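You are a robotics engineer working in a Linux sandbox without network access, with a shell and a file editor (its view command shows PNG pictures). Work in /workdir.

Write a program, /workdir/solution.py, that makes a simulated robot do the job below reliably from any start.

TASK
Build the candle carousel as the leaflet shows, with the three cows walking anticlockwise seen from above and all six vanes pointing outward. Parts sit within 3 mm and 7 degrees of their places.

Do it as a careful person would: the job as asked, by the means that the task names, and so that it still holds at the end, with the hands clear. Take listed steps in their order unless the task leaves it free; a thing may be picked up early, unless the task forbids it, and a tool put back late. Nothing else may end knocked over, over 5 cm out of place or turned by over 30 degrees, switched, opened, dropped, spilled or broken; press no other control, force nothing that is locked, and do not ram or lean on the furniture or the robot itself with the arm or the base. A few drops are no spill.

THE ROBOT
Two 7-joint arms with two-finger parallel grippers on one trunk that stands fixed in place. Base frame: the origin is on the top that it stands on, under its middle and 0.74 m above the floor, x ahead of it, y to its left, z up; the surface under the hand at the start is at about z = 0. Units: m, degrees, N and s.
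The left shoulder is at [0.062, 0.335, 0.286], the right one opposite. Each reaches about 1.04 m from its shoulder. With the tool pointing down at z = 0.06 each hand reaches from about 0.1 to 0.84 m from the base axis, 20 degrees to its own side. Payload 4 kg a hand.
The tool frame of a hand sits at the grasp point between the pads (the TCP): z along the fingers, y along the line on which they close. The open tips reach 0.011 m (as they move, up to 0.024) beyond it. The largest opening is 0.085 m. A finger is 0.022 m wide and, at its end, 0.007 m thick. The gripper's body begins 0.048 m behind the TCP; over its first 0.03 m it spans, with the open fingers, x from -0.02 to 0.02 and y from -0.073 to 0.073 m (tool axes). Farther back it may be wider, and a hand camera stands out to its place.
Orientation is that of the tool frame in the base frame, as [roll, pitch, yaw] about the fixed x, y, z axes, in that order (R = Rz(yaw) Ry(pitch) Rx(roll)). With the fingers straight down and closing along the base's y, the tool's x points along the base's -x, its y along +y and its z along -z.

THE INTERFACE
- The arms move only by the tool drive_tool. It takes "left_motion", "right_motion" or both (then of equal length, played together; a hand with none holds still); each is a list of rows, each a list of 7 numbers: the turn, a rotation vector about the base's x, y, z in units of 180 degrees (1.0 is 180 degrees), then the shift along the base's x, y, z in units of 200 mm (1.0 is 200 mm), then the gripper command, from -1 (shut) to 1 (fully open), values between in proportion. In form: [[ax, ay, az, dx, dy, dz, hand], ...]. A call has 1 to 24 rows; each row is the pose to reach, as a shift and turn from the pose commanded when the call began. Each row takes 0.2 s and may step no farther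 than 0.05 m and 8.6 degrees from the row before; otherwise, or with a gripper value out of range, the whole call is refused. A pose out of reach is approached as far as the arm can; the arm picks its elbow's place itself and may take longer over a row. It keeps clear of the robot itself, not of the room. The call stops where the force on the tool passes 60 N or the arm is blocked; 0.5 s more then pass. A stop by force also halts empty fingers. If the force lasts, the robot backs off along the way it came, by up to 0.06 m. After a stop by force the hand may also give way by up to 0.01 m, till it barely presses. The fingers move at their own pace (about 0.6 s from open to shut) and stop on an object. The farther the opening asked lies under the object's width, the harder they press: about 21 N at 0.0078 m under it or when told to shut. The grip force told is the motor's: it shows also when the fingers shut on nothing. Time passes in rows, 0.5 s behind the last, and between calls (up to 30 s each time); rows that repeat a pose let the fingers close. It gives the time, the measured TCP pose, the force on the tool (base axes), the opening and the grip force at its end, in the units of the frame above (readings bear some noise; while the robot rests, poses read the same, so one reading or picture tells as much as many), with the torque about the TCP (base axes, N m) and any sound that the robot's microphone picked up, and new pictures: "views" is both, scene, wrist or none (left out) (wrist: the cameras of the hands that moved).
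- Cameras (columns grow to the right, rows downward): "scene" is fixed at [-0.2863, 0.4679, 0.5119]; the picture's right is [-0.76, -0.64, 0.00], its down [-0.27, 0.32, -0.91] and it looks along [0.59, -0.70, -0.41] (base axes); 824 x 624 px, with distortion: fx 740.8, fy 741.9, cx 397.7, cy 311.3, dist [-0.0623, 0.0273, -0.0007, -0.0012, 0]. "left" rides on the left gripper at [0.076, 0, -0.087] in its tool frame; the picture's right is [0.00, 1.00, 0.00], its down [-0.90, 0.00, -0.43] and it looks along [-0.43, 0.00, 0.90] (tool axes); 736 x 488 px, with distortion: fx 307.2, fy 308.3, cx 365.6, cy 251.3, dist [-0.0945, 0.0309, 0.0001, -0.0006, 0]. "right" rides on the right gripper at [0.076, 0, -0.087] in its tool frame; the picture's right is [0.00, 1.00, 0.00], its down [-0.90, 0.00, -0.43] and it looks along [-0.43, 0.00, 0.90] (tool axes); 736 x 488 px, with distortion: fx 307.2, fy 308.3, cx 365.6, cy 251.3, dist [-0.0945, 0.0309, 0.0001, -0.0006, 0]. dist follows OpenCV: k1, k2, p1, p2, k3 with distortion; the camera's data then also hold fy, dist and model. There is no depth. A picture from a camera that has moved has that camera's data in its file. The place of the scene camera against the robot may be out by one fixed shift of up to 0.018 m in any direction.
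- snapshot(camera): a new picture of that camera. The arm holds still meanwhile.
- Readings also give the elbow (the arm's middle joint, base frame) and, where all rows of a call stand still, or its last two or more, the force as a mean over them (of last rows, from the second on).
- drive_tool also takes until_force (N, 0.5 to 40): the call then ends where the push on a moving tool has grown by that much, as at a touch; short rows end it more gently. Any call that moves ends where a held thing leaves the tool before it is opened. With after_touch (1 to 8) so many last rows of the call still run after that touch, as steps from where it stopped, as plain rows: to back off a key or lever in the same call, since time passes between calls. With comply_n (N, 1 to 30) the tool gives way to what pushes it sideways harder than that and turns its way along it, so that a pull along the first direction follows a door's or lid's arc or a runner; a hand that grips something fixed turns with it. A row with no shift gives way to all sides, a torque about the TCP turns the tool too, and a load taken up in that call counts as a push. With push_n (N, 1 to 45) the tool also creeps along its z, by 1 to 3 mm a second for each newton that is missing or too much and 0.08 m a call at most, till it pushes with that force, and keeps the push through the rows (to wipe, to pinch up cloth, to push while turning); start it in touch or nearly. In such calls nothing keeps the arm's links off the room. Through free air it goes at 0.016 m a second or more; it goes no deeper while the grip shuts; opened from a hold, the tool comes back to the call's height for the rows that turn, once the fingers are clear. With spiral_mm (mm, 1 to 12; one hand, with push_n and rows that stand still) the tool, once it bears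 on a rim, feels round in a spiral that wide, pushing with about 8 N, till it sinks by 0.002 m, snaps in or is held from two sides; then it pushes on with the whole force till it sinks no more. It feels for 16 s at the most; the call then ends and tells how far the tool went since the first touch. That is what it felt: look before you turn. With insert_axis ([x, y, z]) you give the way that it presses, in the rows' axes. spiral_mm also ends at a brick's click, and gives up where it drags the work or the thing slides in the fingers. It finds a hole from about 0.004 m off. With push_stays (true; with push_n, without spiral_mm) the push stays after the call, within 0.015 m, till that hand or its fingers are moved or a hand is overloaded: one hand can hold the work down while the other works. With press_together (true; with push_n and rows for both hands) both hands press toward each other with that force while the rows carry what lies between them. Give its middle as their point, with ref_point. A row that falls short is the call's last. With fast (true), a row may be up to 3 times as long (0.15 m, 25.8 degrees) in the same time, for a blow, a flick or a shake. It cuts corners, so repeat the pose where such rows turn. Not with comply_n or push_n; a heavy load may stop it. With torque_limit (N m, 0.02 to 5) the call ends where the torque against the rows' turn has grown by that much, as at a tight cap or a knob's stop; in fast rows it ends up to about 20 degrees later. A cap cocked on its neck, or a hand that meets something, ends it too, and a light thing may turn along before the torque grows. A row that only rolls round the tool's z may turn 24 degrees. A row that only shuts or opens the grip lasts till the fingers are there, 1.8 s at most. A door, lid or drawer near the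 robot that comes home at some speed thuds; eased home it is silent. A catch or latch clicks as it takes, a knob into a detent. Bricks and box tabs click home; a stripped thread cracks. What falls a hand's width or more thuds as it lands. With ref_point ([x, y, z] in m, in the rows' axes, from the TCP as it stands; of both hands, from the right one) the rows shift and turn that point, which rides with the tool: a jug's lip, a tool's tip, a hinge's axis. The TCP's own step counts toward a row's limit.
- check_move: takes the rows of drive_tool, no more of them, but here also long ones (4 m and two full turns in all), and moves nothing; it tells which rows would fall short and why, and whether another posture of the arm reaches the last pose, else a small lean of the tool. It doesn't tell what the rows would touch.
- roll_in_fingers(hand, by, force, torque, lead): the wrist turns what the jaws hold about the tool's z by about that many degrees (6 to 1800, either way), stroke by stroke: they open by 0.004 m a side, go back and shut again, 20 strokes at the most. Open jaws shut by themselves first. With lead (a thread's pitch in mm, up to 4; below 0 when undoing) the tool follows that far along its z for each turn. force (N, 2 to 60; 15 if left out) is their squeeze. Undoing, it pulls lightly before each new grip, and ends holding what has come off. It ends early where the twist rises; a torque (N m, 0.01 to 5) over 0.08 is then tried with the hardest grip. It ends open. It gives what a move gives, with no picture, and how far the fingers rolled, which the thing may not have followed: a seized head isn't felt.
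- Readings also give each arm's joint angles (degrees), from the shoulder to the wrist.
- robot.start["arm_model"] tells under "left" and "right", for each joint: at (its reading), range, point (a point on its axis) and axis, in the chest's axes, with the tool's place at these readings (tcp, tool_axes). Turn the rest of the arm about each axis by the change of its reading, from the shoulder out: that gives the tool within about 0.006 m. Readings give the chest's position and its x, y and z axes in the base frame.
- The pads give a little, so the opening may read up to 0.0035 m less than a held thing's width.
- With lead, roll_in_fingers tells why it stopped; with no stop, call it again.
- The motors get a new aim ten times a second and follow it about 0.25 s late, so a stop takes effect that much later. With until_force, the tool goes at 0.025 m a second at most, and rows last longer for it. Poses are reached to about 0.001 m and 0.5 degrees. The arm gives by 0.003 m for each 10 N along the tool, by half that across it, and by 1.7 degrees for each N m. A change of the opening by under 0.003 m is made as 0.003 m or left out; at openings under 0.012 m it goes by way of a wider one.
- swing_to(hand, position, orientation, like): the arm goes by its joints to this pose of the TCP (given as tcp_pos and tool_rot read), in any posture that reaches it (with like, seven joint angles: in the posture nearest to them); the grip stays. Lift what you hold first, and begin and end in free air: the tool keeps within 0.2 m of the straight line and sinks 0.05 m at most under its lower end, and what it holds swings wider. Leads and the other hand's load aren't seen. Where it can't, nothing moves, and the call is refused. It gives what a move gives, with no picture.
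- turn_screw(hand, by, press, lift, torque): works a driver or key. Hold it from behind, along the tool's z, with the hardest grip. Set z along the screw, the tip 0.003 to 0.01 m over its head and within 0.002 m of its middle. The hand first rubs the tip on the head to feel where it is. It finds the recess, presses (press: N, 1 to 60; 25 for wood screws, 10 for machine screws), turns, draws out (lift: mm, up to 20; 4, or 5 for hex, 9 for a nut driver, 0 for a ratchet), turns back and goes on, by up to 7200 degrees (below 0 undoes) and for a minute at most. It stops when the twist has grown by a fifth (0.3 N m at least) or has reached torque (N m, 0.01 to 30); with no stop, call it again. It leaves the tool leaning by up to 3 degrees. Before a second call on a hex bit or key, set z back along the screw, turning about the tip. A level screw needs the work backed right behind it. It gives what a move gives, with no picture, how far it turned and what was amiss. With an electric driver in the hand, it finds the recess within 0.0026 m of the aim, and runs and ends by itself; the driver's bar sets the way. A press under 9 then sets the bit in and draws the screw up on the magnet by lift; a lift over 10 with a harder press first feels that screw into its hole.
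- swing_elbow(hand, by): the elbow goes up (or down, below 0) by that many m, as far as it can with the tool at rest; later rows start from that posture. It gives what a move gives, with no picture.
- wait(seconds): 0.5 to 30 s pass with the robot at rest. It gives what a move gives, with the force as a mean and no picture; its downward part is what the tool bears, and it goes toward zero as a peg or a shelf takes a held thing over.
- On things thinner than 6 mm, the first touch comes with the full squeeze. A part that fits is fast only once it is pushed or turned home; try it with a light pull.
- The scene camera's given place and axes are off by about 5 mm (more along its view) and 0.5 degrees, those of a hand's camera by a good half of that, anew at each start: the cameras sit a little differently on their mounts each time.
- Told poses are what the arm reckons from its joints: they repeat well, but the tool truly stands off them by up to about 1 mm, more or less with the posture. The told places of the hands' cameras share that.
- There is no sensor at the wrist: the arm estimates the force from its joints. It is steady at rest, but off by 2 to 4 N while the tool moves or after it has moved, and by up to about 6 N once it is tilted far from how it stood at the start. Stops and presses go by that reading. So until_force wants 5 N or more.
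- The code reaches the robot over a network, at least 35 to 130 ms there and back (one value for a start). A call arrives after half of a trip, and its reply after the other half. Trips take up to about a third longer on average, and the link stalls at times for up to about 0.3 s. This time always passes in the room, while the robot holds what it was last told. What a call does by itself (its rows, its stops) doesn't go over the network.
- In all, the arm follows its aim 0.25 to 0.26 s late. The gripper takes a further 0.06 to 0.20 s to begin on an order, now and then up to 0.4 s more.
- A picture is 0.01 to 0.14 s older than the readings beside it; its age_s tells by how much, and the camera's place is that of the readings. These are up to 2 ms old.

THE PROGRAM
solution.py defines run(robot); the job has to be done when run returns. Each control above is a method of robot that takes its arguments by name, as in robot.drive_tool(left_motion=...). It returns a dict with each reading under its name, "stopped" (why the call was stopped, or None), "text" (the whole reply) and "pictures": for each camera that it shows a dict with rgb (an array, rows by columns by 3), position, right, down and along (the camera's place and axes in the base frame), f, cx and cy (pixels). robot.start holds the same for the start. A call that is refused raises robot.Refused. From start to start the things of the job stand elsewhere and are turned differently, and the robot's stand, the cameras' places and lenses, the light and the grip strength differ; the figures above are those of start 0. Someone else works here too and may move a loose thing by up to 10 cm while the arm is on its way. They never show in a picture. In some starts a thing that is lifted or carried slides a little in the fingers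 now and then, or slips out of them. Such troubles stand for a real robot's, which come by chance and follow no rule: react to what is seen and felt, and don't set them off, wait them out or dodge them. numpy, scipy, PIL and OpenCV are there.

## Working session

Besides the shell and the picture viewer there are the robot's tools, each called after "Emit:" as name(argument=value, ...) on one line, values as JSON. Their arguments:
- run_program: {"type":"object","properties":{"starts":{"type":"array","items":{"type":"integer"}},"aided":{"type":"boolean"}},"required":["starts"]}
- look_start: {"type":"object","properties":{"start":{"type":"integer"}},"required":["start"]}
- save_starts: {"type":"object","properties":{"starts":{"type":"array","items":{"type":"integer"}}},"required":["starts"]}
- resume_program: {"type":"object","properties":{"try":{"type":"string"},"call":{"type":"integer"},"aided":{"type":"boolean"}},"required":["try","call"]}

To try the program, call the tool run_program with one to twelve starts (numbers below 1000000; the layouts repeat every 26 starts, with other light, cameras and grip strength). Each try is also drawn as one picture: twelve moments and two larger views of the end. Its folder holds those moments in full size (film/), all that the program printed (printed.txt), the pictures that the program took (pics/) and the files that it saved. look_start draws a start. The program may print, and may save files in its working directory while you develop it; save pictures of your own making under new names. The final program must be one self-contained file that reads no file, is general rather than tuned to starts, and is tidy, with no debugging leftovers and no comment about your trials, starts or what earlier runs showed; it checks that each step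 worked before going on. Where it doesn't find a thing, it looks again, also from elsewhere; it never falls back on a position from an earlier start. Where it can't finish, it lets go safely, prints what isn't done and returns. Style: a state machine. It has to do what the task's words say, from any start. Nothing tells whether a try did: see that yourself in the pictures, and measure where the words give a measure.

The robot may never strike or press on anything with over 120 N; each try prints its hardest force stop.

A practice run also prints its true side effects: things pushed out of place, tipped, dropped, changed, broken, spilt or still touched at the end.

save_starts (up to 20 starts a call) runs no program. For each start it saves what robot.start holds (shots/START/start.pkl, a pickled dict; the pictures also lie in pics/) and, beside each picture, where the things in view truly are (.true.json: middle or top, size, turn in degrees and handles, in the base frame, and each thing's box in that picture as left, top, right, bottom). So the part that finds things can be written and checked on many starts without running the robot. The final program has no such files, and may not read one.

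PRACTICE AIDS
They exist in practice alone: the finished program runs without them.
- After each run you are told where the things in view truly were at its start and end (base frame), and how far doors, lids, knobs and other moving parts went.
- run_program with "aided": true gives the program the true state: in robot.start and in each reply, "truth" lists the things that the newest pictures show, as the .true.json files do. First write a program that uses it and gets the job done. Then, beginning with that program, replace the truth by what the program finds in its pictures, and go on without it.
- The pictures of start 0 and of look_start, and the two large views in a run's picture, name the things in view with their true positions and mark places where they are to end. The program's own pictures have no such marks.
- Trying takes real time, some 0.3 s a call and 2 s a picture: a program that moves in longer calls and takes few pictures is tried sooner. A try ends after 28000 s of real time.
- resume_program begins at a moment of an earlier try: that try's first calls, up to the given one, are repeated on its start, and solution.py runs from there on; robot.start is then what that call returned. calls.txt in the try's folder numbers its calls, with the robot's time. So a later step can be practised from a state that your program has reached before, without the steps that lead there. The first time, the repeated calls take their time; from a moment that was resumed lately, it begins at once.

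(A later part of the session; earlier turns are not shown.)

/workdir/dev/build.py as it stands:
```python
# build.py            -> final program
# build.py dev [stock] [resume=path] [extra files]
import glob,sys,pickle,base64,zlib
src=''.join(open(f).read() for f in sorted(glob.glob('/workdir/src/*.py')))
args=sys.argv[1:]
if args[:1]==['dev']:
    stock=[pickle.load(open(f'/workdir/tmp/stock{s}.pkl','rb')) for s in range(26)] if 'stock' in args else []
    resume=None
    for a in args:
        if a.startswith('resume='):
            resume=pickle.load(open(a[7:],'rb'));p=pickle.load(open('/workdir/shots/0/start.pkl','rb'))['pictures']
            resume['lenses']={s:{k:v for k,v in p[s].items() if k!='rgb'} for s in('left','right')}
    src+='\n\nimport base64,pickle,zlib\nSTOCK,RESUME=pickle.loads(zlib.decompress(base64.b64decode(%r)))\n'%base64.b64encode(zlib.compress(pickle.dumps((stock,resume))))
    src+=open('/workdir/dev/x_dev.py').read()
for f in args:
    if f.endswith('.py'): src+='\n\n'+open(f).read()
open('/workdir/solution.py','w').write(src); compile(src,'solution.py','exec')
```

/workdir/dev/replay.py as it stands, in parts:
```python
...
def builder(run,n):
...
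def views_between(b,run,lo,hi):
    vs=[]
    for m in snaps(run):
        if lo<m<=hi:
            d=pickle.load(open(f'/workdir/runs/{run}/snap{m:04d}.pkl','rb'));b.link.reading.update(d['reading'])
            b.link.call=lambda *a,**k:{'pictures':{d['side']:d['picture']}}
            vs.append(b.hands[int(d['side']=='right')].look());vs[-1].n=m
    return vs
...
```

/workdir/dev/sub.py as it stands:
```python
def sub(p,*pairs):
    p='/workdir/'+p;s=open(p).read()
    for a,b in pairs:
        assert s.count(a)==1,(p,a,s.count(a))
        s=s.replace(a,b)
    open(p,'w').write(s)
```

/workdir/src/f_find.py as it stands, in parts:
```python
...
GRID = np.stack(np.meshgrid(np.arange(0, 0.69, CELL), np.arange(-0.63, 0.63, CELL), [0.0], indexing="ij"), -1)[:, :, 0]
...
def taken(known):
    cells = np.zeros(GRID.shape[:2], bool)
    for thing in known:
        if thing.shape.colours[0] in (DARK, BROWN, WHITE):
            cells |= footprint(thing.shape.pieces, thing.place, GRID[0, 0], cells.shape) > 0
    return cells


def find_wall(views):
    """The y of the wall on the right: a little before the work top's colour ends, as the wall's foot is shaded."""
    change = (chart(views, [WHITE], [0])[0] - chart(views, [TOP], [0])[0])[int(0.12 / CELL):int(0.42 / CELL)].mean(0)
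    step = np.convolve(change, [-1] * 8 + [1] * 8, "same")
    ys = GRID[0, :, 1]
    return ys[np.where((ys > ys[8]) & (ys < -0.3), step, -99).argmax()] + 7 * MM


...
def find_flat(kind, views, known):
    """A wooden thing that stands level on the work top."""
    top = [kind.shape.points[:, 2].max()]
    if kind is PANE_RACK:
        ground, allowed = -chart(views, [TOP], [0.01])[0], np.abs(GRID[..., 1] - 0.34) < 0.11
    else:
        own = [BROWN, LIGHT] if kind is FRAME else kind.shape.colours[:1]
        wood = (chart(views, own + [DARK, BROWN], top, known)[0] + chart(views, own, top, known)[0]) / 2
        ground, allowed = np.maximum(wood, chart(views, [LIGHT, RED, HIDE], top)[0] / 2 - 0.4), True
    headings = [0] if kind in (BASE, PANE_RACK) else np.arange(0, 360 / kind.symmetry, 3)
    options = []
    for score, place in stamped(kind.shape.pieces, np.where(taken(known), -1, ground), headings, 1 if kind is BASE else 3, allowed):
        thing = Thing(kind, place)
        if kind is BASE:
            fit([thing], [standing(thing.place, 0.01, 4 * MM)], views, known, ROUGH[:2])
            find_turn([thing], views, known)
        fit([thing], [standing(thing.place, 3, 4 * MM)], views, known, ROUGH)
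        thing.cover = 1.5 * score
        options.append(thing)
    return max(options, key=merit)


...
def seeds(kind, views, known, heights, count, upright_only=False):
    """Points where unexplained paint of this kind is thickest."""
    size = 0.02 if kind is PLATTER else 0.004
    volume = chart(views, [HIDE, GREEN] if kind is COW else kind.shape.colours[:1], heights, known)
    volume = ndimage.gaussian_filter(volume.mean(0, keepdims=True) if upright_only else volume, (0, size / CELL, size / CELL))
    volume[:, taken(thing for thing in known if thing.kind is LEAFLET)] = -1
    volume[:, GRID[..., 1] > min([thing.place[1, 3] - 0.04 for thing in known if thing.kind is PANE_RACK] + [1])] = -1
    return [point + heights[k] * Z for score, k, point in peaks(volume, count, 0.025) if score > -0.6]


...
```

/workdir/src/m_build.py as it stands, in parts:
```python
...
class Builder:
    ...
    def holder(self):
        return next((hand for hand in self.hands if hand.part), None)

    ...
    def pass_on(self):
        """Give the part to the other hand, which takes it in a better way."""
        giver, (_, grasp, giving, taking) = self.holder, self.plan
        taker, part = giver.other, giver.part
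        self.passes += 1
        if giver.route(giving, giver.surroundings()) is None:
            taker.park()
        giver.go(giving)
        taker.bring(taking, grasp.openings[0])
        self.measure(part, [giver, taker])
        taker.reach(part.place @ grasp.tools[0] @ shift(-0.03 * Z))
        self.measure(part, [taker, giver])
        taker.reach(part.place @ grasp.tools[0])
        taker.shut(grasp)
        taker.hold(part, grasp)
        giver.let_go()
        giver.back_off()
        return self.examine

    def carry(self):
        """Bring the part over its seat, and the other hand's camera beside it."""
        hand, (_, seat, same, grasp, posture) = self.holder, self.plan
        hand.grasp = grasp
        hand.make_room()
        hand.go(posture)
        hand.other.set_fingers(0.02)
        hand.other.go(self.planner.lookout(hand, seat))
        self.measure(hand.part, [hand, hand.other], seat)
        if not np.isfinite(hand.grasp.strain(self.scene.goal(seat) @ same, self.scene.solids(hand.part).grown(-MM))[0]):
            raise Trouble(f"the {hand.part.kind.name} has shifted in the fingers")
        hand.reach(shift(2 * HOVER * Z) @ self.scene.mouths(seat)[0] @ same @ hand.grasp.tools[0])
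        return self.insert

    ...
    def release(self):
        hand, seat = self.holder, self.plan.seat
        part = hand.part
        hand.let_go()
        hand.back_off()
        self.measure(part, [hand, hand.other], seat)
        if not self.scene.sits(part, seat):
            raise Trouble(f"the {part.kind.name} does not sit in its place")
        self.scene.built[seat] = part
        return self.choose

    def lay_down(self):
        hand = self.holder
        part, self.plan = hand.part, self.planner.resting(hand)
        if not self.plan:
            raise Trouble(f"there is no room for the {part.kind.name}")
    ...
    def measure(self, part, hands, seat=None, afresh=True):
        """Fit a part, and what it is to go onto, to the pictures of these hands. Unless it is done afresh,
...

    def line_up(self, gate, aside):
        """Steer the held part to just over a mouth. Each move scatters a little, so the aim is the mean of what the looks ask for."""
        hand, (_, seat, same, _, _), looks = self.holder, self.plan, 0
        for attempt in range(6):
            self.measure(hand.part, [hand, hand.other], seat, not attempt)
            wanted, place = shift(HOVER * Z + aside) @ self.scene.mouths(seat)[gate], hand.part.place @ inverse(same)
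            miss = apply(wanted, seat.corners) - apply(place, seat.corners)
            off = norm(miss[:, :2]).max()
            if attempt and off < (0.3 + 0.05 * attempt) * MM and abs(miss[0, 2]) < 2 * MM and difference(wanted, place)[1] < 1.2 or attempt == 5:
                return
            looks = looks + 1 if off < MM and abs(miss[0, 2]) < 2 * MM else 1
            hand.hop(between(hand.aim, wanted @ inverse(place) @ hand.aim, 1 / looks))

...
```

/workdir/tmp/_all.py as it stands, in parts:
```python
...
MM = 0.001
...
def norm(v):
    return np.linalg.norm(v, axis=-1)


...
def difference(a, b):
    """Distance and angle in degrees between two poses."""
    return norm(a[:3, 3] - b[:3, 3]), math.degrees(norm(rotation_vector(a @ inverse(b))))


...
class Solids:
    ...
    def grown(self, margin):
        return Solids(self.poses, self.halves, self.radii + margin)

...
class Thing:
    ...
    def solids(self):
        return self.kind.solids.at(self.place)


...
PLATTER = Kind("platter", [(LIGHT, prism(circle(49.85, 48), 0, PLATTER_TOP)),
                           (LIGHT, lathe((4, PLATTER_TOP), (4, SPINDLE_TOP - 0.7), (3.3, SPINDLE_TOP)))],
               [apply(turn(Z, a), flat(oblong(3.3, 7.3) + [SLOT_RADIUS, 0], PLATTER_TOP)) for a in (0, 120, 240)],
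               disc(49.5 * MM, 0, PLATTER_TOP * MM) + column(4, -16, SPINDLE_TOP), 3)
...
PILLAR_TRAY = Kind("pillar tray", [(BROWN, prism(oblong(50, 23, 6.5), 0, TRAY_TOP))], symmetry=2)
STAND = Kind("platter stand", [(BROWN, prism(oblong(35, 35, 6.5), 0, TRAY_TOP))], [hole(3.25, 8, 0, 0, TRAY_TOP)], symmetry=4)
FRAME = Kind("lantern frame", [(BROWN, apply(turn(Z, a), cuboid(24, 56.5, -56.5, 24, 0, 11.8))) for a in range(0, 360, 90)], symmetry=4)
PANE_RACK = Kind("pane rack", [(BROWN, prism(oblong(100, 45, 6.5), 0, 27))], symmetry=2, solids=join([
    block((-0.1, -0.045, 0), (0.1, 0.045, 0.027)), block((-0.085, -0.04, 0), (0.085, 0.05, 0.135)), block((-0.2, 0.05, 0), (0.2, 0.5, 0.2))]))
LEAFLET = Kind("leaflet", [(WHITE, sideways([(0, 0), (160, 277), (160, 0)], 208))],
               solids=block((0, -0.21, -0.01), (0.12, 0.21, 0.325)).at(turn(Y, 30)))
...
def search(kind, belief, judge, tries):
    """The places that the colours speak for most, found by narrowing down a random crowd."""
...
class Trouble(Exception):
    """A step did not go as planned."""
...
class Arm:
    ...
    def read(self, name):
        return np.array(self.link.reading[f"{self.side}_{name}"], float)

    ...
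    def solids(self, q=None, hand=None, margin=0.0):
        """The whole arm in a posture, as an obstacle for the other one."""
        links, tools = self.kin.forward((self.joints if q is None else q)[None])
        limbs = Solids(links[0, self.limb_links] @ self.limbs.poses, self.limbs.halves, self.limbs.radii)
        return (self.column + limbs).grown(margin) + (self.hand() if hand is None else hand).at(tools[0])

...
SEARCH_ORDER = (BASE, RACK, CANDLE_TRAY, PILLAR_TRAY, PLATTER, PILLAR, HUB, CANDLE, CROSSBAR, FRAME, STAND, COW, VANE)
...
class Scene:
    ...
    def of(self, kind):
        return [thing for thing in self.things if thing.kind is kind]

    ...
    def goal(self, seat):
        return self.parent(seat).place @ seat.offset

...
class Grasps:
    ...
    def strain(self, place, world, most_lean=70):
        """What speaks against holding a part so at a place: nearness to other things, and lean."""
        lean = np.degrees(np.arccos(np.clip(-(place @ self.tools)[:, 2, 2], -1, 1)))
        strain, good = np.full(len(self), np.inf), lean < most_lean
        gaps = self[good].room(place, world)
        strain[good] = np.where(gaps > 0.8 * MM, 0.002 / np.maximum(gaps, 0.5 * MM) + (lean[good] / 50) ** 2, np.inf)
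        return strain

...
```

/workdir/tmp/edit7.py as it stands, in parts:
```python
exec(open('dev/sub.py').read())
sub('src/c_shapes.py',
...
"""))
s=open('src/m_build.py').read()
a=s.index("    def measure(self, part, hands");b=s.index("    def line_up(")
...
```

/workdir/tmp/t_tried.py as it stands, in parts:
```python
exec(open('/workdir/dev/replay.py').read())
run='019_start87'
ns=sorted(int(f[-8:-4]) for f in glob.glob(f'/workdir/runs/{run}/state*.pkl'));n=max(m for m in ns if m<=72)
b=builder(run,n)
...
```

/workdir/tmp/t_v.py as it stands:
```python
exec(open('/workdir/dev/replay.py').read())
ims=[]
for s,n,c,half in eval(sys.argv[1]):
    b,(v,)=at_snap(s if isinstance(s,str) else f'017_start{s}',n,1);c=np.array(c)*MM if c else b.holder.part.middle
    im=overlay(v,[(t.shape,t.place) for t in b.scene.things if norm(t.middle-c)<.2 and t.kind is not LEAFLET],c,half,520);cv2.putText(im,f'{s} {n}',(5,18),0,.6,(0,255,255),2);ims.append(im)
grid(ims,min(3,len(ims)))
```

```bash
cd /workdir && export OPENBLAS_NUM_THREADS=1 && python3 - <<'EOF'
exec(open('dev/sub.py').read())
sub('src/f_find.py',
("""def find_wall(views):
""","""def among_the_kit(known):
    \"\"\"The cells of a chart on this side of the other kit's pane rack.\"\"\"
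    return GRID[..., 1] < min([thing.place[1, 3] - 0.04 for thing in known if thing.kind is PANE_RACK] + [1])


def find_wall(views):
"""),
("top)[0] / 2 - 0.4), True","top)[0] / 2 - 0.4), among_the_kit(known)"),
("""    volume[:, taken(thing for thing in known if thing.kind is LEAFLET)] = -1
    volume[:, GRID[..., 1] > min([thing.place[1, 3] - 0.04 for thing in known if thing.kind is PANE_RACK] + [1])] = -1
""","""    volume[:, taken(thing for thing in known if thing.kind is LEAFLET) | ~among_the_kit(known)] = -1
"""))
EOF
python3 dev/build.py; cat > tmp/t_stand.py <<'EOF'
exec(open('/workdir/dev/replay.py').read())
runs=sorted([d.split('/')[3] for d in glob.glob('/workdir/runs/0[12][089]_start*') if d.split('/')[3][:3] in('018','019','020')],key=lambda d:int(d.split('start')[1])%26)
for run in runs[int(sys.argv[1])::2]:
    ns=sorted(int(f[-8:-4]) for f in glob.glob(f'/workdir/runs/{run}/state*.pkl'));n=ns[1]
    b=builder(run,n);vs=views_between(b,run,0,n);sc=b.scene;o=[]
    for kind in (STAND,FRAME,PILLAR_TRAY):
        old=sc.of(kind)[0];known=[t for t in sc.things if t.kind not in SEARCH_ORDER[SEARCH_ORDER.index(kind):]]
        t=find_flat(kind,vs,known);o+=[f'{kind.name.split()[1]}({t.place[0,3]*1e3:.0f},{t.place[1,3]*1e3:.0f}) s{t.support:.2f} c{t.cover:.2f}'+('' if norm(t.middle-old.middle)<.005 else ' NEW')]
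    p=sc.of(PLATTER);print(int(run.split('start')[1])%26,run[2:],*o,'pane',f'{sc.of(PANE_RACK)[0].place[1,3]*1e3:.0f}','platter',p and (p[0].place[:3,3]*1e3).round(),flush=True)
EOF
(timeout 560 python3 tmp/t_stand.py 0 > tmp/o0.txt 2>&1 &  timeout 560 python3 tmp/t_stand.py 1 > tmp/o1.txt 2>&1; wait); cat tmp/o0.txt tmp/o1.txt | sort -n
```

```text
0 9_start78 stand(237,123) s0.82 c0.60 frame(227,252) s0.54 c0.68 tray(409,-271) s0.80 c0.70 pane 388 platter [285. 164.  21.]
1 0_start105 stand(241,110) s0.87 c0.49 frame(229,252) s0.62 c0.81 tray(440,-299) s0.83 c0.67 pane 388 platter [301. 110.  16.]
1 9_start79 stand(240,110) s0.78 c0.59 frame(228,252) s0.52 c0.75 tray(438,-299) s0.73 c0.67 pane 387 platter [300. 110.  15.]
2 8_start54 stand(240,110) s0.81 c0.93 frame(229,252) s0.53 c0.64 tray(419,-282) s0.85 c0.70 pane 387 platter [321. 219.  15.]
3 8_start55 stand(243,32) s0.68 c0.76 frame(227,152) s0.47 c0.69 tray(437,-417) s0.76 c0.65 pane 288 platter [302.  90.  18.]
4 0_start108 stand(190,61) s0.84 c0.47 NEW frame(162,182) s0.58 c0.51 tray(385,-372) s0.74 c0.71 pane 338 platter [172. 118.  20.]
4 8_start56 stand(190,60) s0.83 c0.47 frame(161,183) s0.56 c0.51 tray(386,-372) s0.83 c0.73 pane 338 platter [171. 118.  20.]
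5 0_start109 stand(152,89) s0.56 c0.29 frame(227,252) s0.56 c0.74 tray(435,-279) s0.83 c0.71 pane 389 platter [119. 141.  18.]
5 9_start83 stand(147,87) s0.59 c0.26 NEW frame(229,251) s0.54 c0.70 tray(435,-279) s0.63 c0.66 pane 380 platter [121. 142.  16.]
6 9_start84 stand(240,61) s0.75 c0.92 frame(182,190) s0.52 c0.45 tray(445,-375) s0.77 c0.68 pane 339 platter [228. 165.  27.]
7 0_start111 stand(240,110) s0.84 c0.77 frame(203,257) s0.58 c0.59 tray(433,-312) s0.81 c0.66 pane 388 platter [158. 187.  15.]
7 8_start59 stand(239,111) s0.77 c0.87 frame(202,257) s0.49 c0.52 tray(433,-312) s0.82 c0.70 pane 388 platter [158. 187.  15.]
8 9_start86 stand(240,110) s0.77 c0.82 frame(232,260) s0.61 c0.56 tray(431,-293) s0.80 c0.66 pane 388 platter [242. 194.  25.]
9 0_start113 stand(240,109) s0.80 c0.58 frame(204,263) s0.53 c0.75 tray(440,-284) s0.82 c0.72 pane 388 platter [299.  98.  20.]
9 9_start87 stand(240,111) s0.90 c0.57 frame(204,265) s0.55 c0.72 tray(441,-282) s0.85 c0.71 pane 390 platter [299. 100.  20.]
10 0_start114 stand(236,-2) s0.84 c0.39 NEW frame(229,152) s0.47 c0.77 tray(448,-391) s0.85 c0.67 pane 288 platter [279. -26.  27.]
10 9_start88 stand(236,-1) s0.85 c0.39 NEW frame(228,153) s0.49 c0.76 tray(448,-392) s0.85 c0.67 pane 288 platter [279. -26.  27.]
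11 9_start89 stand(231,140) s0.72 c0.48 frame(228,252) s0.62 c0.50 tray(428,-286) s0.78 c0.69 pane 388 platter [235. 201.  28.]
12 8_start64 stand(204,145) s0.78 c0.70 frame(228,252) s0.53 c0.71 tray(399,-269) s0.80 c0.77 pane 388 platter [121. 195.  15.]
13 0_start117 stand(209,90) s0.85 c0.71 frame(228,202) s0.59 c0.72 tray(454,-334) s0.86 c0.64 pane 338 platter [116.  98.  15.]
13 8_start65 stand(208,91) s0.68 c0.71 frame(228,203) s0.51 c0.76 tray(453,-333) s0.81 c0.69 pane 338 platter [115.  98.  16.]
14 8_start66 stand(212,107) s0.38 c0.51 frame(228,252) s0.56 c0.75 tray(440,-337) s0.78 c0.65 pane 388 platter [146. 111.  16.]
15 0_start119 stand(179,128) s0.79 c0.42 frame(228,252) s0.53 c0.64 tray(449,-264) s0.82 c0.75 pane 388 platter [141. 181.  18.]
15 8_start67 stand(179,128) s0.80 c0.41 frame(228,251) s0.55 c0.66 tray(448,-264) s0.83 c0.72 pane 388 platter [141. 181.  18.]
16 9_start94 stand(257,113) s0.80 c0.82 frame(226,253) s0.54 c0.57 tray(438,-267) s0.87 c0.70 pane 389 platter [275. 192.  20.]
17 8_start69 stand(272,135) s0.78 c0.80 frame(227,254) s0.51 c0.61 tray(435,-286) s0.81 c0.74 pane 390 platter [205. 158.  19.]
18 0_start122 stand(252,114) s0.81 c0.96 frame(227,254) s0.56 c0.70 tray(446,-288) s0.85 c0.75 pane 391 platter [167. 136.  16.]
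18 8_start70 stand(252,111) s0.70 c0.89 frame(228,251) s0.56 c0.67 tray(446,-289) s0.77 c0.73 pane 388 platter [168. 135.  15.]
19 8_start71 stand(132,4) s0.77 c0.63 frame(228,152) s0.52 c0.68 tray(431,-364) s0.81 c0.63 pane 287 platter [202.  52.  17.]
20 8_start72 stand(240,110) s0.76 c0.77 frame(227,252) s0.54 c0.72 tray(432,-279) s0.74 c0.65 pane 388 platter [308. 160.  19.]
21 0_start125 stand(198,86) s0.31 c0.22 NEW frame(227,253) s0.57 c0.78 tray(452,-293) s0.84 c0.74 pane 389 platter [183.  88.  30.]
22 9_start74 stand(135,119) s0.40 c0.30 NEW frame(228,252) s0.57 c0.65 tray(440,-288) s0.88 c0.72 pane 387 platter [134. 182.  20.]
23 0_start127 stand(221,32) s0.37 c0.46 NEW frame(230,152) s0.41 c0.70 tray(446,-357) s0.78 c0.64 pane 286 platter []
24 9_start76 stand(240,110) s0.81 c0.92 frame(228,252) s0.58 c0.71 tray(451,-277) s0.86 c0.72 pane 388 platter [129. 121.  16.]
25 0_start129 stand(161,121) s0.76 c0.63 frame(228,251) s0.56 c0.72 tray(443,-307) s0.83 c0.73 pane 387 platter [ 88. 166.  15.]
25 9_start77 stand(161,122) s0.75 c0.50 frame(227,251) s0.58 c0.79 tray(442,-306) s0.83 c0.71 pane 387 platter [ 88. 167.  15.]
```

```bash
cd /workdir && for s in 105 108 127 122 129 114 109; do echo "== $s"; grep -v step runs/020_start$s/log.txt | grep -E -B4 "TROUBLE" | grep -v "CHOOSE\|^--\|RECOVER\|SURVEY\|EXAMINE" | sed 's/the force on the tool changed.*/force/; s/; the commanded.*//' | cut -c1-215; done
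```

```text
== 105
[253 470s 753r]   measure 1 cow (1.3 -0.1 -0.3 / 1.5 0.3 0.2) s0.78/c0.84
[253 470s 762r] PASS_ON cost 7.91 w14 o28 z[-0.87  0.    0.5 ] x[-0.5   0.   -0.87] tip[-5.6  0.   2.9]
[254 477s 768r]   STOPPED swing_to stopped (left hand): the held thing left the tool
[254 477s 768r] TROUBLE the cow slipped in the left hand
[311 610s 859r] TROUBLE a cow was not found
[361 730s 996r] TROUBLE no cow can be reached
[414 881s 1147r] TROUBLE no cow can be reached
[466 1033s 1284r] TROUBLE no cow can be reached
[518 1180s 1383r] PICK right cow at [ 538.77 -316.47    8.49] up[0.01 1.   0.09] cost 8.05 w35 o49 z[ 0. -1.  0.] x[0. 0. 1.] tip[-3.3  2.  -5.6]
[525 1208s 1399r]   sight cow (0.0 0.0 0.0 / 0.0 0.0 0.0) s0.55/c-0.13 s0.52/c-0.29 s0.37/c0.47
[525 1208s 1399r] TROUBLE the cow is not where it was expected
== 108
[174 342s 601r] PICK left cow at [ 307.48 -235.11    5.99] up[ 0.01  1.   -0.04] cost 7.24 w35 o41 z[ 0. -1.  0.] x[0. 0. 1.] tip[-3.3 -0.5 -5.6]
[183 371s 620r]   sight cow (0.1 0.0 -0.1 / 0.1 0.1 -0.3) s0.75/c0.68 s0.53/c0.19
[185 375s 622r]   STOPPED drive_tool stopped in row 10 (left hand): force
[186 376s 623r]   STOPPED drive_tool stopped in row 3 (left hand): force
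[186 376s 623r] TROUBLE the left hand met something
[894 1493s 2074r] PICK right vane at [121.43 -13.83   9.83] up[ 0.1  -0.96  0.26] cost 6.29 w2 o16 z[-0.26  0.85  0.45] x[0.97 0.23 0.12] tip[56.55 -5.12  7.48]
[901 1528s 2093r]   sight vane (0.5 -0.5 -0.8 / -0.1 -0.7 1.0) s0.78/c0.60 s0.50/c0.31 s0.55/c0.24
[905 1536s 2098r]   STOPPED drive_tool stopped in row 5 (right hand): the held thing left the tool
[905 1536s 2098r] TROUBLE the vane slipped in the right hand
[1210 2110s 2742r]   sight vane (48.1 -18.5 1.6 / -29.6 -9.8 -10.3) s0.44/c0.65 s0.58/c0.92 s0.74/c0.93
[1210 2110s 2744r] PICK left vane at [ 213.32 -437.93   20.67] up[ 0.1  -0.97  0.24] cost 9.93 w77 o85 z[ 0.    0.71 -0.71] x[0.   0.71 0.71] tip[33.45  4.24  4.11]
[1210 2110s 2746r]   REFUSED swing_to {'hand': 'left', 'position': [0.2697022600855745, -0.2938512703200026, 0.18568373980308905], 'like': [78.80865314280838, 50.14597692166347, 32.43221698925721, 57.862696846155444
[1211 2114s 2746r] TROUBLE the left arm did not get where it was sent
== 127
[52 124s 382r] TROUBLE a platter was not found
[512 921s 1288r]    fine 2 pillar (0.3 0.2 0.0 / 0.1 0.0 -0.0) s0.64/c0.00 parent (-0.1 0.1 0.1 / 0.1 -0.0 0.0) s0.63 | off (-0.1 -0.0 14.1 / -0.3 0.1 -0.3)
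[528 934s 1298r]   ENTER pillar 0 [0. 0. 0.] IN (-0.7 -0.7 -3.2 / -0.3 0.1 -0.3)
[528 934s 1298r] RELEASE 
[532 937s 1303r]   measure 2 pillar (1.6 -0.3 -2.5 / 0.1 -0.8 -3.9) s0.76/c0.71 parent (-0.2 -0.0 -0.4 / -0.0 0.2 -0.4) s0.69 | off (-1.0 1.3 -5.1 / 0.4 0.4 -3.8)
[532 937s 1303r] TROUBLE the pillar does not sit in its place
[1195 1975s 2726r]   measure 2 vane (0.8 0.3 0.5 / -0.1 5.9 -0.2) s0.85/c0.72 parent (-0.2 0.2 -0.1 / 0.0 2.3 0.2) s0.88 | off (0.4 0.1 0.8 / -0.1 3.5 -0.4)
[1195 1975s 2737r] PICK right vane at [ 207.59 -357.26    6.77] up[-0.22 -0.34  0.92] cost 15.24 w15 o21 z[-0.5   0.5  -0.71] x[-0.87 -0.29  0.41] tip[-0.43  1.18  4.51]
[1203 2004s 2752r]   sight vane (-0.0 0.2 0.9 / 0.4 0.3 0.2) s0.89/c0.94 s0.65/c0.74 s0.61/c0.72
[1206 2010s 2754r] TROUBLE the right hand shut to 10 mm instead of 15
== 122
[208 375s 710r] PICK right cow at [ 488.49 -373.83   20.26] up[ 0.01 -0.01  1.  ] cost 9.89 w12 o26 z[-0.26  0.   -0.97] x[-0.97  0.    0.26] tip[ 0.05  0.   15.81]
[216 404s 726r]   sight cow (0.3 0.8 0.0 / 0.5 0.2 1.0) s0.81/c0.77 s0.77/c0.54
[220 413s 731r]   STOPPED drive_tool stopped in row 14 (right hand): the held thing left the tool
[220 413s 731r] TROUBLE the cow slipped in the right hand
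[294 587s 888r] PICK right cow at [ 520.64 -346.44    4.31] up[0.07 0.97 0.21] cost 8.41 w42 o56 z[ 0.   -0.97 -0.26] x[ 0.    0.26 -0.97] tip[ 2.35 -0.48 21.97]
[298 593s 892r]   sight cow (-0.2 0.4 -0.5 / 3.7 -0.9 0.6) s0.86/c0.85 s0.64/c0.23
[301 604s 896r]   STOPPED drive_tool stopped in row 9 (right hand): force
[302 605s 897r]   STOPPED drive_tool stopped in row 2 (right hand): force
[302 605s 897r] TROUBLE the right hand met something
[1105 1886s 2603r] PICK left vane at [475.53  48.92  13.23] up[ 0.16 -0.99  0.04] cost 11.54 w12 o18 z[0. 1. 0.] x[-1.  0.  0.] tip[16.   0.5  6.2]
[1111 1905s 2615r]   sight vane (-0.4 -0.8 -0.2 / 0.2 -0.3 1.3) s0.90/c0.81 s0.63/c0.50 s0.54/c0.46
[1113 1909s 2618r]   STOPPED drive_tool stopped in row 11 (left hand): force
[1115 1912s 2619r] TROUBLE the left hand shut to 0 mm instead of 12
[1171 2040s 2718r] DRAG right vane at [471.57  47.59  12.21] way [15.63 88.63  0.  ] cost 5.14 z[ 0. -0. -1.]
[1177 2068s 2733r]   sight vane (0.3 0.8 0.2 / 0.7 -0.0 0.4) s0.71/c0.87 s0.45/c0.39 s0.59/c0.42
[1188 2084s 2745r]   sight vane (0.0 0.0 0.0 / 0.0 0.0 0.0) s0.39/c-0.38 s0.44/c-0.35 s0.50/c-0.38 s0.44/c-0.23
[1188 2084s 2745r] TROUBLE the vane is not where it was expected
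[1241 2213s 2843r] DRAG left vane at [471.53  47.6   11.42] way [15.63 88.63  0.  ] cost 4.98 z[ 0. -0. -1.]
[1244 2236s 2854r]   sight vane (0.4 0.7 0.3 / 0.8 0.1 0.1) s0.84/c0.38 s0.53/c0.14 s0.61/c0.05
[1255 2251s 2865r]   sight vane (0.0 0.0 0.0 / 0.0 0.0 0.0) s0.37/c-0.86 s0.39/c-0.14 s0.43/c-0.35 s0.41/c-0.34
[1255 2251s 2865r] TROUBLE the vane is not where it was expected
== 129
[651 983s 1362r]   measure 2 crossbar (0.1 -0.5 -0.0 / -0.5 0.0 0.1) s0.77/c0.20 parent (-0.3 0.2 0.2 / -0.0 -0.1 -0.0) s0.86 | off (0.2 0.1 -0.2 / 0.5 0.2 0.2)
[651 983s 1366r] PICK left hub at [107.17 -32.69  12.13] up[-0.  0.  1.] cost 0.74 w54 o68 z[-0.22  0.13 -0.97] x[-0.84  0.48  0.26] tip[ 0.45 -0.26 14.43]
[658 1000s 1376r]   sight hub (0.0 0.0 0.0 / 0.0 0.0 0.0) s0.22/c-0.99 s0.28/c-0.99
[658 1000s 1376r] TROUBLE the hub is not where it was expected
== 114
[562 801s 1202r] PICK right crossbar at [335.8   26.35   5.54] up[0. 0. 1.] cost 2.06 w24 o38 z[ 0.  0. -1.] x[-1.  0.  0.] tip[0.  0.  5.5]
[571 820s 1212r]   sight crossbar (0.2 0.1 -0.7 / -0.4 -0.8 0.0) s0.91/c0.77
[575 827s 1215r]   STOPPED drive_tool stopped in row 3 (right hand): the held thing left the tool
[575 827s 1215r] TROUBLE the crossbar slipped in the right hand
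== 109
[138 281s 524r]   measure 1 cow (0.1 0.0 -0.4 / -0.6 0.4 0.4) s0.76/c0.64
[138 281s 524r] CARRY seat 1 cost 0.37 w42 o56 z[ 0.01  0.27 -0.96] x[-0.01 -0.96 -0.27] tip[ 1.93 -3.41 15.54]
[139 284s 527r]   STOPPED swing_to stopped (left hand): the held thing left the tool
[139 284s 527r] TROUBLE the cow slipped in the left hand
```

```bash
cd /workdir && export OPENBLAS_NUM_THREADS=1 && timeout 300 python3 tmp/t_v.py "[('020_start105',525,(539,-316,8),.07),('020_start108',183,(307,-235,6),.06),('020_start122',298,(520,-346,5),.07),('020_start122',1111,(475,49,13),.07),('020_start122',1188,(478,80,13),.09),('020_start122',1255,(478,80,13),.09)]"; grep -v step runs/020_start105/log.txt | sed -n '/^\[525 /,/^\[64[0-9] /p' | grep -E "PICK|DRAG|sight" | cut -c1-200;  grep -v step runs/020_start122/log.txt | sed -n '/^\[1255 /,$p' | grep -E "PICK|DRAG|sight" | cut -c1-200
```

```text
[525 1208s 1399r]   sight cow (0.0 0.0 0.0 / 0.0 0.0 0.0) s0.55/c-0.13 s0.52/c-0.29 s0.37/c0.47
[577 1334s 1527r] PICK right cow at [ 538.61 -316.68    8.4 ] up[0.03 1.   0.06] cost 10.54 w35 o41 z[ 0. -1.  0.] x[ 0. -0. -1.] tip[-3.3  2.   1.4]
[583 1361s 1541r]   sight cow (0.2 -0.5 0.3 / -0.9 0.2 -0.9) s0.71/c0.44 s0.55/c0.20
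[1255 2251s 2865r]   sight vane (0.0 0.0 0.0 / 0.0 0.0 0.0) s0.37/c-0.86 s0.39/c-0.14 s0.43/c-0.35 s0.41/c-0.34
[1314 2384s 2962r] PICK right vane at [472.01  47.52  11.3 ] up[ 0.09 -0.96  0.25] cost 11.49 w77 o85 z[ 0.  1. -0.] x[0. 0. 1.] tip[33.45  3.   17.35]
[1319 2413s 2975r]   sight vane (0.6 0.2 0.2 / 0.3 0.3 0.3) s0.88/c0.97 s0.63/c0.68 s0.47/c0.82
```

View /workdir/tmp/m.png

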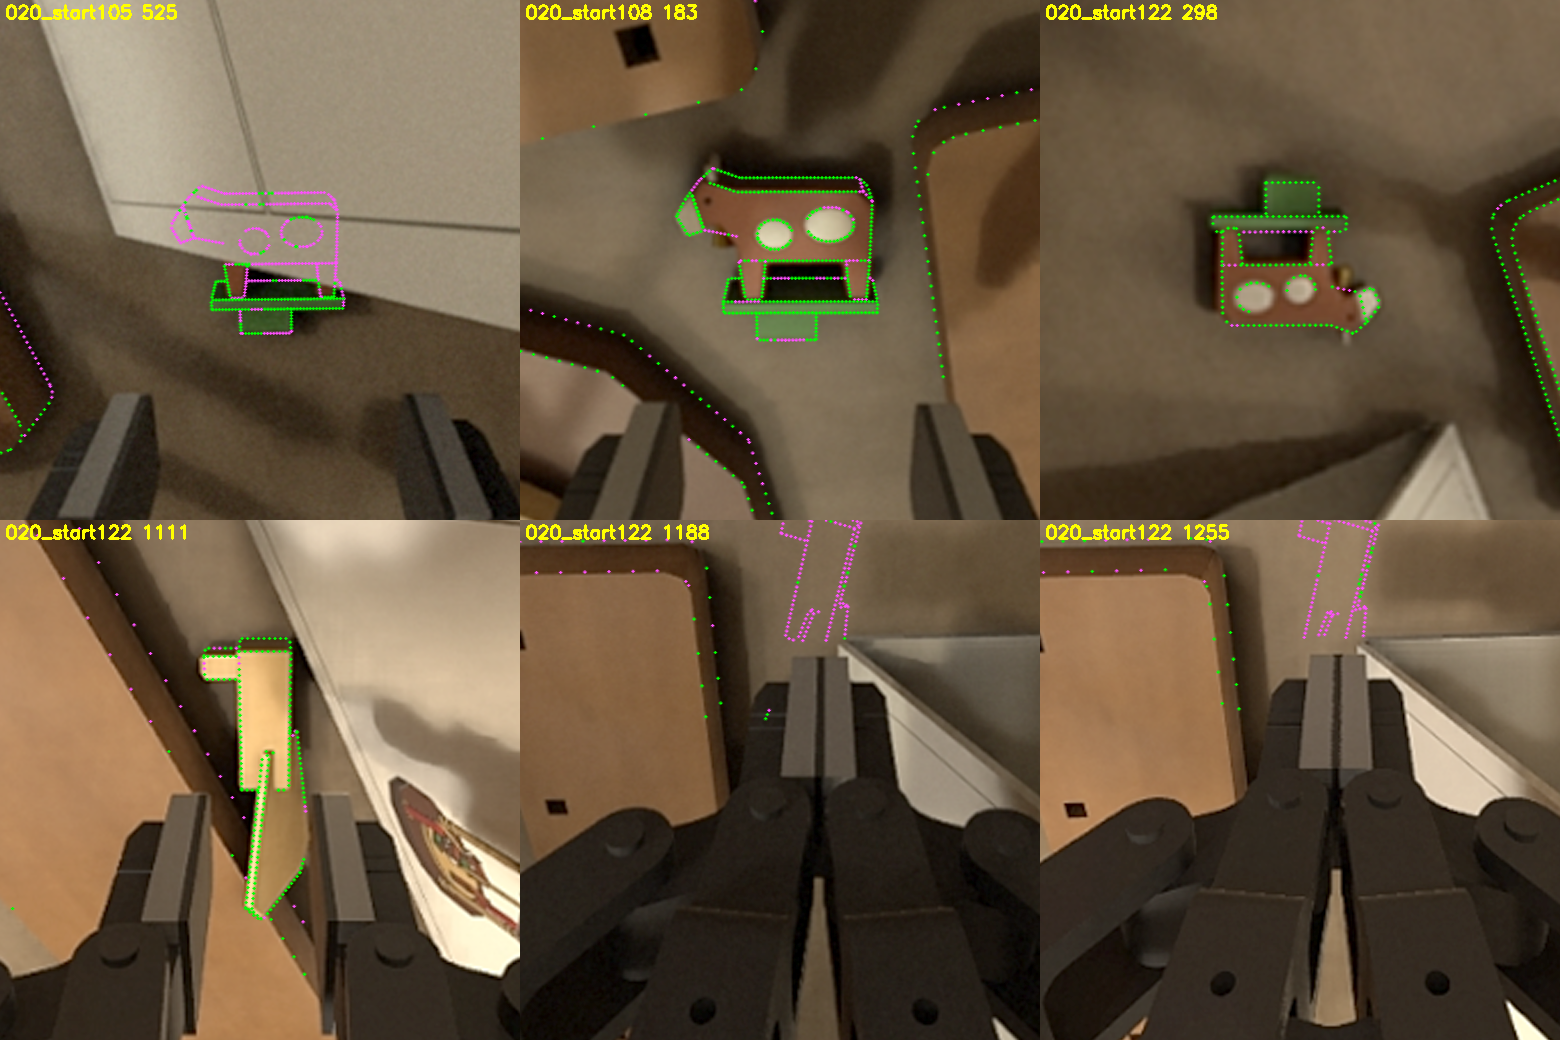

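```bash
cd /workdir && export OPENBLAS_NUM_THREADS=1 && python3 - <<'EOF'
exec(open('dev/sub.py').read())
sub('src/m_build.py',
("""        self.measure(part, [giver, taker])
""","""        self.check_hold([giver, taker])
"""),
("""        self.measure(part, [taker, giver])
""","""        self.check_hold([taker, giver])
"""),
("""        self.measure(hand.part, [hand, hand.other], seat)
        if not np.isfinite(hand.grasp.strain(self.scene.goal(seat) @ same, self.scene.solids(hand.part).grown(-MM))[0]):
            raise Trouble(f"the {hand.part.kind.name} has shifted in the fingers")
""","""        self.check_hold([hand, hand.other], seat)
        if not np.isfinite(hand.grasp.strain(self.scene.goal(seat) @ same, self.scene.solids(hand.part).grown(-MM))[0]):
            raise Trouble(f"the {hand.part.kind.name} cannot be built in as it is held")
"""),
("""        self.scene.built[seat] = part
        return self.choose
""","""        self.scene.built[seat] = part
        stand = self.scene.of(STAND)[0]
        if part.kind is PLATTER and stand.support < 0.6:
            self.scene.things.remove(stand)  # the platter has hidden it till now, so it is sought afresh
            return self.survey
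        return self.choose
"""),
("""    def line_up(self, gate, aside):
""","""    def check_hold(self, hands, seat=None):
        \"\"\"Measure the held part. If it has shifted far in the fingers, the plan for it no longer stands.\"\"\"
        hand, before = self.holder, self.holder.grasp.tools[0]
        self.measure(hand.part, hands, seat)
        distance, angle = difference(before, hand.grasp.tools[0])
        if distance > 12 * MM or angle > 15:
            raise Trouble(f"the {hand.part.kind.name} has shifted in the fingers")

    def line_up(self, gate, aside):
"""))
EOF
python3 dev/build.py; python3 - <<'EOF'
import glob,re,numpy as np
big=[]
for f in sorted(glob.glob('runs/0[12][0789]_start*/log.txt')):
    if f[5:8] not in('017','018','019','020'): continue
    L=[l for l in open(f).read().splitlines() if 'step' not in l and 'REFUSED' not in l]
    for i,l in enumerate(L):
        if ' DRAG ' in l: print(f[5:-8],l.split('] ')[1][5:90],'|',[re.sub(r' s0.*','',x.split(']')[1].strip())[:50] for x in L[i+1:i+5] if 'sight' in x or 'TROUBLE' in x or 'STOPPED' in x][1:])
        m=re.search(r'measure 2 (\w+) \(([^/]*)/([^)]*)\)',l)
        if m and ('CARRY' in L[i-1] or 'PASS_ON' in L[i-1] or 'PASS_ON' in L[i-2]):
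            big.append((np.linalg.norm([float(x) for x in m[3].split()]),f[5:-8],m[1],m[2]))
big.sort(reverse=True);print(len(big),[(round(a),b,c) for a,b,c,d in big[:14]])
EOF
```

```text
017_start27 left cow at [ 326.4  -172.33    7.99 | ['sight cow (-0.1 0.5 -1.2 / -2.8 -0.4 0.8)']
017_start27 left cow at [ 349.74 -171.6     6.69 | ['STOPPED drive_tool stopped in row 3 (left hand): t', 'sight cow (0.0 -0.0 0.3 / 0.9 0.5 0.2)']
017_start27 left cow at [ 350.34 -171.      7.19 | ['STOPPED drive_tool stopped in row 6 (left hand): t', 'sight cow (0.4 -0.1 2.4 / 0.3 0.3 -0.2)']
017_start37 right cow at [ 389.6  -372.37   19.64 | ['STOPPED drive_tool stopped in row 6 (right hand): ', 'sight cow (8.0 -0.5 8.5 / 6.4 69.8 0.8)']
017_start42 left vane at [ 384.95 -120.24   18.43 | ['sight vane (2.8 0.8 -0.1 / -1.4 -3.1 3.7)']
018_start56 left vane at [ 212.98 -446.37    3.84 | ['sight vane (6.5 -14.7 -17.7 / -28.9 -6.1 -12.2)']
019_start86 left vane at [374.66  54.08   7.62 | ['STOPPED drive_tool stopped in row 2 (left hand): t', 'sight vane (-0.1 -0.1 -0.7 / -0.3 -1.0 0.6)']
019_start87 right vane at [ 379.54 -111.39   12.8  | ['sight vane (0.0 0.0 0.0 / 0.0 0.0 0.0)', 'TROUBLE the vane is not where it was expected']
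019_start94 left vane at [ 383.39 -119.33   18.55 | ['sight vane (6.8 6.8 7.7 / 0.6 -0.6 0.3)']
020_start108 left vane at [ 213.04 -443.61    7.34 | ['sight vane (48.1 -18.5 1.6 / -29.6 -9.8 -10.3)']
020_start119 left vane at [ 165.48 -207.59   11.18 | ['sight vane (31.8 -22.0 -31.5 / 27.3 -6.5 24.1)']
020_start122 right cow at [ 558.24 -378.29    8.22 | ['sight cow (0.8 -2.6 -0.0 / -4.2 0.9 -0.3)']
020_start122 right vane at [471.57  47.59  12.21 | ['sight vane (0.0 0.0 0.0 / 0.0 0.0 0.0)', 'TROUBLE the vane is not where it was expected']
020_start122 left vane at [471.53  47.6   11.42 | ['sight vane (0.0 0.0 0.0 / 0.0 0.0 0.0)', 'TROUBLE the vane is not where it was expected']
020_start125 left vane at [ 361.55 -154.95    8.97 | ['sight vane (-21.5 8.8 -10.8 / 2.4 -17.3 -11.8)']
020_start125 left vane at [ 362.37 -153.93   10.22 | ['sight vane (-25.6 -0.1 -0.7 / -0.6 -2.3 -0.2)']
020_start125 left vane at [ 361.15 -155.43    9.87 | ['sight vane (-17.9 -0.1 0.5 / -4.0 -4.4 -1.2)']
020_start125 left vane at [ 359.1  -156.3     7.81 | ['sight vane (-23.6 -0.3 0.3 / 1.6 0.6 0.1)']
020_start125 left vane at [ 360.4  -155.04    8.31 | ['sight vane (-19.1 3.1 -0.2 / -4.1 -5.6 -5.6)']
020_start125 left vane at [ 363.16 -151.05    9.78 | ['sight vane (-7.2 2.2 0.9 / -0.5 -0.4 0.1)']
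1618 [(65, '020_start125', 'vane'), (18, '017_start37', 'platter'), (17, '020_start127', 'vane'), (12, '017_start47', 'cow'), (10, '017_start35', 'cow'), (10, '019_start87', 'cow'), (9, '020_start125', 'vane'), (9, '017_start36', 'candle'), (8, '017_start49', 'platter'), (8, '019_start94', 'vane'), (7, '020_start114', 'cow'), (7, '017_start49', 'vane'), (7, '018_start71', 'cow'), (6, '017_start26', 'cow')]
```

```bash
cd /workdir && export OPENBLAS_NUM_THREADS=1 && cat > tmp/t_drag.py <<'EOF'
import glob,re,pickle,numpy as np
np.set_printoptions(precision=1,suppress=True,linewidth=220)
for f in sorted(glob.glob('runs/0[12][0789]_start*/log.txt')):
    if f[5:8] not in('018','019','020'): continue
    L=[l for l in open(f).read().splitlines() if 'step' not in l and 'REFUSED' not in l and 'STOPPED' not in l];C=None
    for i,l in enumerate(L):
        if ' DRAG ' in l and 'sight' in L[i+2]:
            if C is None:
                C={};g=open(f[:-7]+'calls.pkl','rb')
                while True:
                    try: n,*x=pickle.load(g);C[n]=x
                    except EOFError: break
            side=l.split('DRAG ')[1].split()[0];a,b=(int(L[i+k][1:].split()[0]) for k in(1,2))
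            print(f[5:-8],a,l.split('DRAG ')[1][:120])
            P=np.array([C[n][2][side+'_tcp_pos'] for n in range(a+2,b-1)])*1e3;F=np.array([C[n][2][side+'_wrist_force'] for n in range(a+2,b-1)])
            print('    z',P[:,2],'Fz',F[:,2],'Fend',F[-1],'moved',(P[-1]-P[0])[:2],re.sub(r' s0.*','',L[i+2].split('sight')[1]))
EOF
python3 tmp/t_drag.py
```

```text
018_start56 1137 left vane at [ 212.98 -446.37    3.84] way [ 4.34 24.62  0.  ] cost 13.91 z[-0.22 -0.22 -0.95]
    z [45.6 44.1 43.1 41.9 42.  40. ] Fz [2.3 2.6 3.4 4.2 4.9 4. ] Fend [0.4 1.1 4. ] moved [ 4.2 24.7]  vane (6.5 -14.7 -17.7 / -28.9 -6.1 -12.2)
019_start86 54 left vane at [374.66  54.08   7.62] way [-23.49  -8.55   0.  ] cost 3.46 z[-0.  0. -1.]
    z [48.  47.2 46.1 45.  42.9 42.7 42.5 42. ] Fz [1.4 1.3 1.  1.4 1.1 3.  5.6 0.5] Fend [-0.1 -0.8  0.5] moved [-1.6  0. ]  vane (-0.1 -0.1 -0.7 / -0.3 -1.0 0.6)
019_start87 1448 right vane at [ 379.54 -111.39   12.8 ] way [-25.  -43.3   0. ] cost 4.54 z[-0.22  0.22 -0.95]
    z [44.9 43.9 42.5 41.6 40.1 38.8 37.4 37.3 36.5] Fz [-0.2  1.6  1.1  0.1  0.9  0.7  1.2  2.9  1.5] Fend [ 1.1 -0.2  1.5] moved [-24.4 -43.1]  vane (0.0 0.0 0.0 / 0.0 0.0 0.0)
019_start94 76 left vane at [ 383.39 -119.33   18.55] way [  4.34 -24.62   0.  ] cost 4.00 z[ 0. -0. -1.]
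    z [54.5 53.7 52.6 50.2 49.5 49.5 49.9] Fz [0.2 0.1 0.5 0.2 1.  2.7 4.2] Fend [-0.4  0.2  4.2] moved [  5.  -24.4]  vane (6.8 6.8 7.7 / 0.6 -0.6 0.3)
020_start108 1200 left vane at [ 213.04 -443.61    7.34] way [-38.3   32.14   0.  ] cost 11.36 z[-0.22 -0.22 -0.95]
    z [46.1 45.6 44.4 42.8 42.  41.9 38.4] Fz [ 1.3  1.5  1.1  0.5  1.3  3.1 -0.2] Fend [-0.5  0.5 -0.2] moved [-38.2  31.7]  vane (48.1 -18.5 1.6 / -29.6 -9.8 -10.3)
020_start119 1078 left vane at [ 165.48 -207.59   11.18] way [-8.68 49.24  0.  ] cost 4.13 z[ 0.  0. -1.]
    z [46.1 44.9 43.5 42.5 41.7 41.  39.8] Fz [ 0.4  0.  -0.2 -0.5 -0.3  2.5 -0.8] Fend [-0.5 -1.1 -0.8] moved [-8.5 49. ]  vane (31.8 -22.0 -31.5 / 27.3 -6.5 24.1)
020_start122 279 right cow at [ 558.24 -378.29    8.22] way [-38.3   32.14   0.  ] cost 7.26 z[ 0.22 -0.22 -0.95]
    z [44.  43.  41.9 40.7 39.7 38.5 37.  36.9 36.8] Fz [2.1 1.9 2.9 2.7 3.  3.  5.4 7.8 4.9] Fend [ 0.1 -1.9  4.9] moved [-37.2  30.1]  cow (0.8 -2.6 -0.0 / -4.2 0.9 -0.3)
020_start122 1177 right vane at [471.57  47.59  12.21] way [15.63 88.63  0.  ] cost 5.14 z[ 0. -0. -1.]
    z [47.5 46.5 45.2 44.5 43.  41.5 41.3 40.2] Fz [4.3 1.9 3.3 3.4 3.1 3.8 5.1 2.1] Fend [ 0.  -1.   2.1] moved [15.8 89.9]  vane (0.0 0.0 0.0 / 0.0 0.0 0.0)
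020_start122 1244 left vane at [471.53  47.6   11.42] way [15.63 88.63  0.  ] cost 4.98 z[ 0. -0. -1.]
    z [47.4 46.5 45.2 42.8 41.9 41.2 40.9 39.7] Fz [-1.5 -1.5 -1.  -1.2 -0.5  0.3  1.6 -0.9] Fend [ 2.7 -0.3 -0.9] moved [15.4 88.2]  vane (0.0 0.0 0.0 / 0.0 0.0 0.0)
020_start125 81 left vane at [ 361.55 -154.95    8.97] way [-19.15 -16.07   0.  ] cost 4.11 z[ 0.  0. -1.]
    z [51.9 50.9 49.6 48.6 47.4 46.1 45.7 43.2 43.7] Fz [ 0.1  0.   0.4 -0.5  0.2  0.   1.5  0.9  2.2] Fend [ 0.4 -0.1  2.2] moved [-19.2 -16.6]  vane (-21.5 8.8 -10.8 / 2.4 -17.3 -11.8)
020_start125 542 left vane at [ 362.37 -153.93   10.22] way [-19.15 -16.07   0.  ] cost 3.79 z[ 0. -0. -1.]
    z [52.5 51.7 50.5 49.2 48.2 45.8 45.1 43.8 43.8] Fz [ 1.1  1.9  1.8  1.1 -1.2  0.1  0.9  0.8  0.3] Fend [1.7 0.9 0.3] moved [-19.3 -16.7]  vane (-25.6 -0.1 -0.7 / -0.6 -2.3 -0.2)
020_start125 556 left vane at [ 361.15 -155.43    9.87] way [-19.15 -16.07   0.  ] cost 3.71 z[ 0. -0. -1.]
    z [53.5 53.  51.6 49.4 48.2 47.4 47.1 46.4 45.1] Fz [ 0.9  1.1  0.2  1.1  0.4  0.5  1.1  2.6 -0.4] Fend [ 1.9  0.2 -0.4] moved [-18.9 -15.4]  vane (-17.9 -0.1 0.5 / -4.0 -4.4 -1.2)
020_start125 570 left vane at [ 359.1  -156.3     7.81] way [-19.15 -16.07   0.  ] cost 4.34 z[ 0. -0. -1.]
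    z [51.2 50.  48.8 47.5 46.4 45.2 44.1 42.7 42.8] Fz [-1.3 -1.3 -1.1 -1.3 -1.6 -1.   0.7  0.9 -0.7] Fend [ 2.6 -0.2 -0.7] moved [-19.3 -16. ]  vane (-23.6 -0.3 0.3 / 1.6 0.6 0.1)
020_start125 584 left vane at [ 360.4  -155.04    8.31] way [-19.15 -16.07   0.  ] cost 4.28 z[ 0. -0. -1.]
    z [52.7 52.  50.5 49.3 47.8 46.8 46.3 45.3] Fz [0.5 0.8 0.9 0.7 1.1 1.7 2.3 0.3] Fend [1.7 0.1 0.3] moved [-19.3 -16.5]  vane (-19.1 3.1 -0.2 / -4.1 -5.6 -5.6)
020_start125 820 left vane at [ 363.16 -151.05    9.78] way [-12.5  -21.65   0.  ] cost 4.03 z[-0.  0. -1.]
    z [47.9 47.  45.9 44.1 42.4 41.4 40.5 40.4 39.5] Fz [ 1.6  0.7 -0.4  0.   1.6  0.9  1.1  2.7  4.4] Fend [1.6 1.9 4.4] moved [-12.1 -21.4]  vane (-7.2 2.2 0.9 / -0.5 -0.4 0.1)
```

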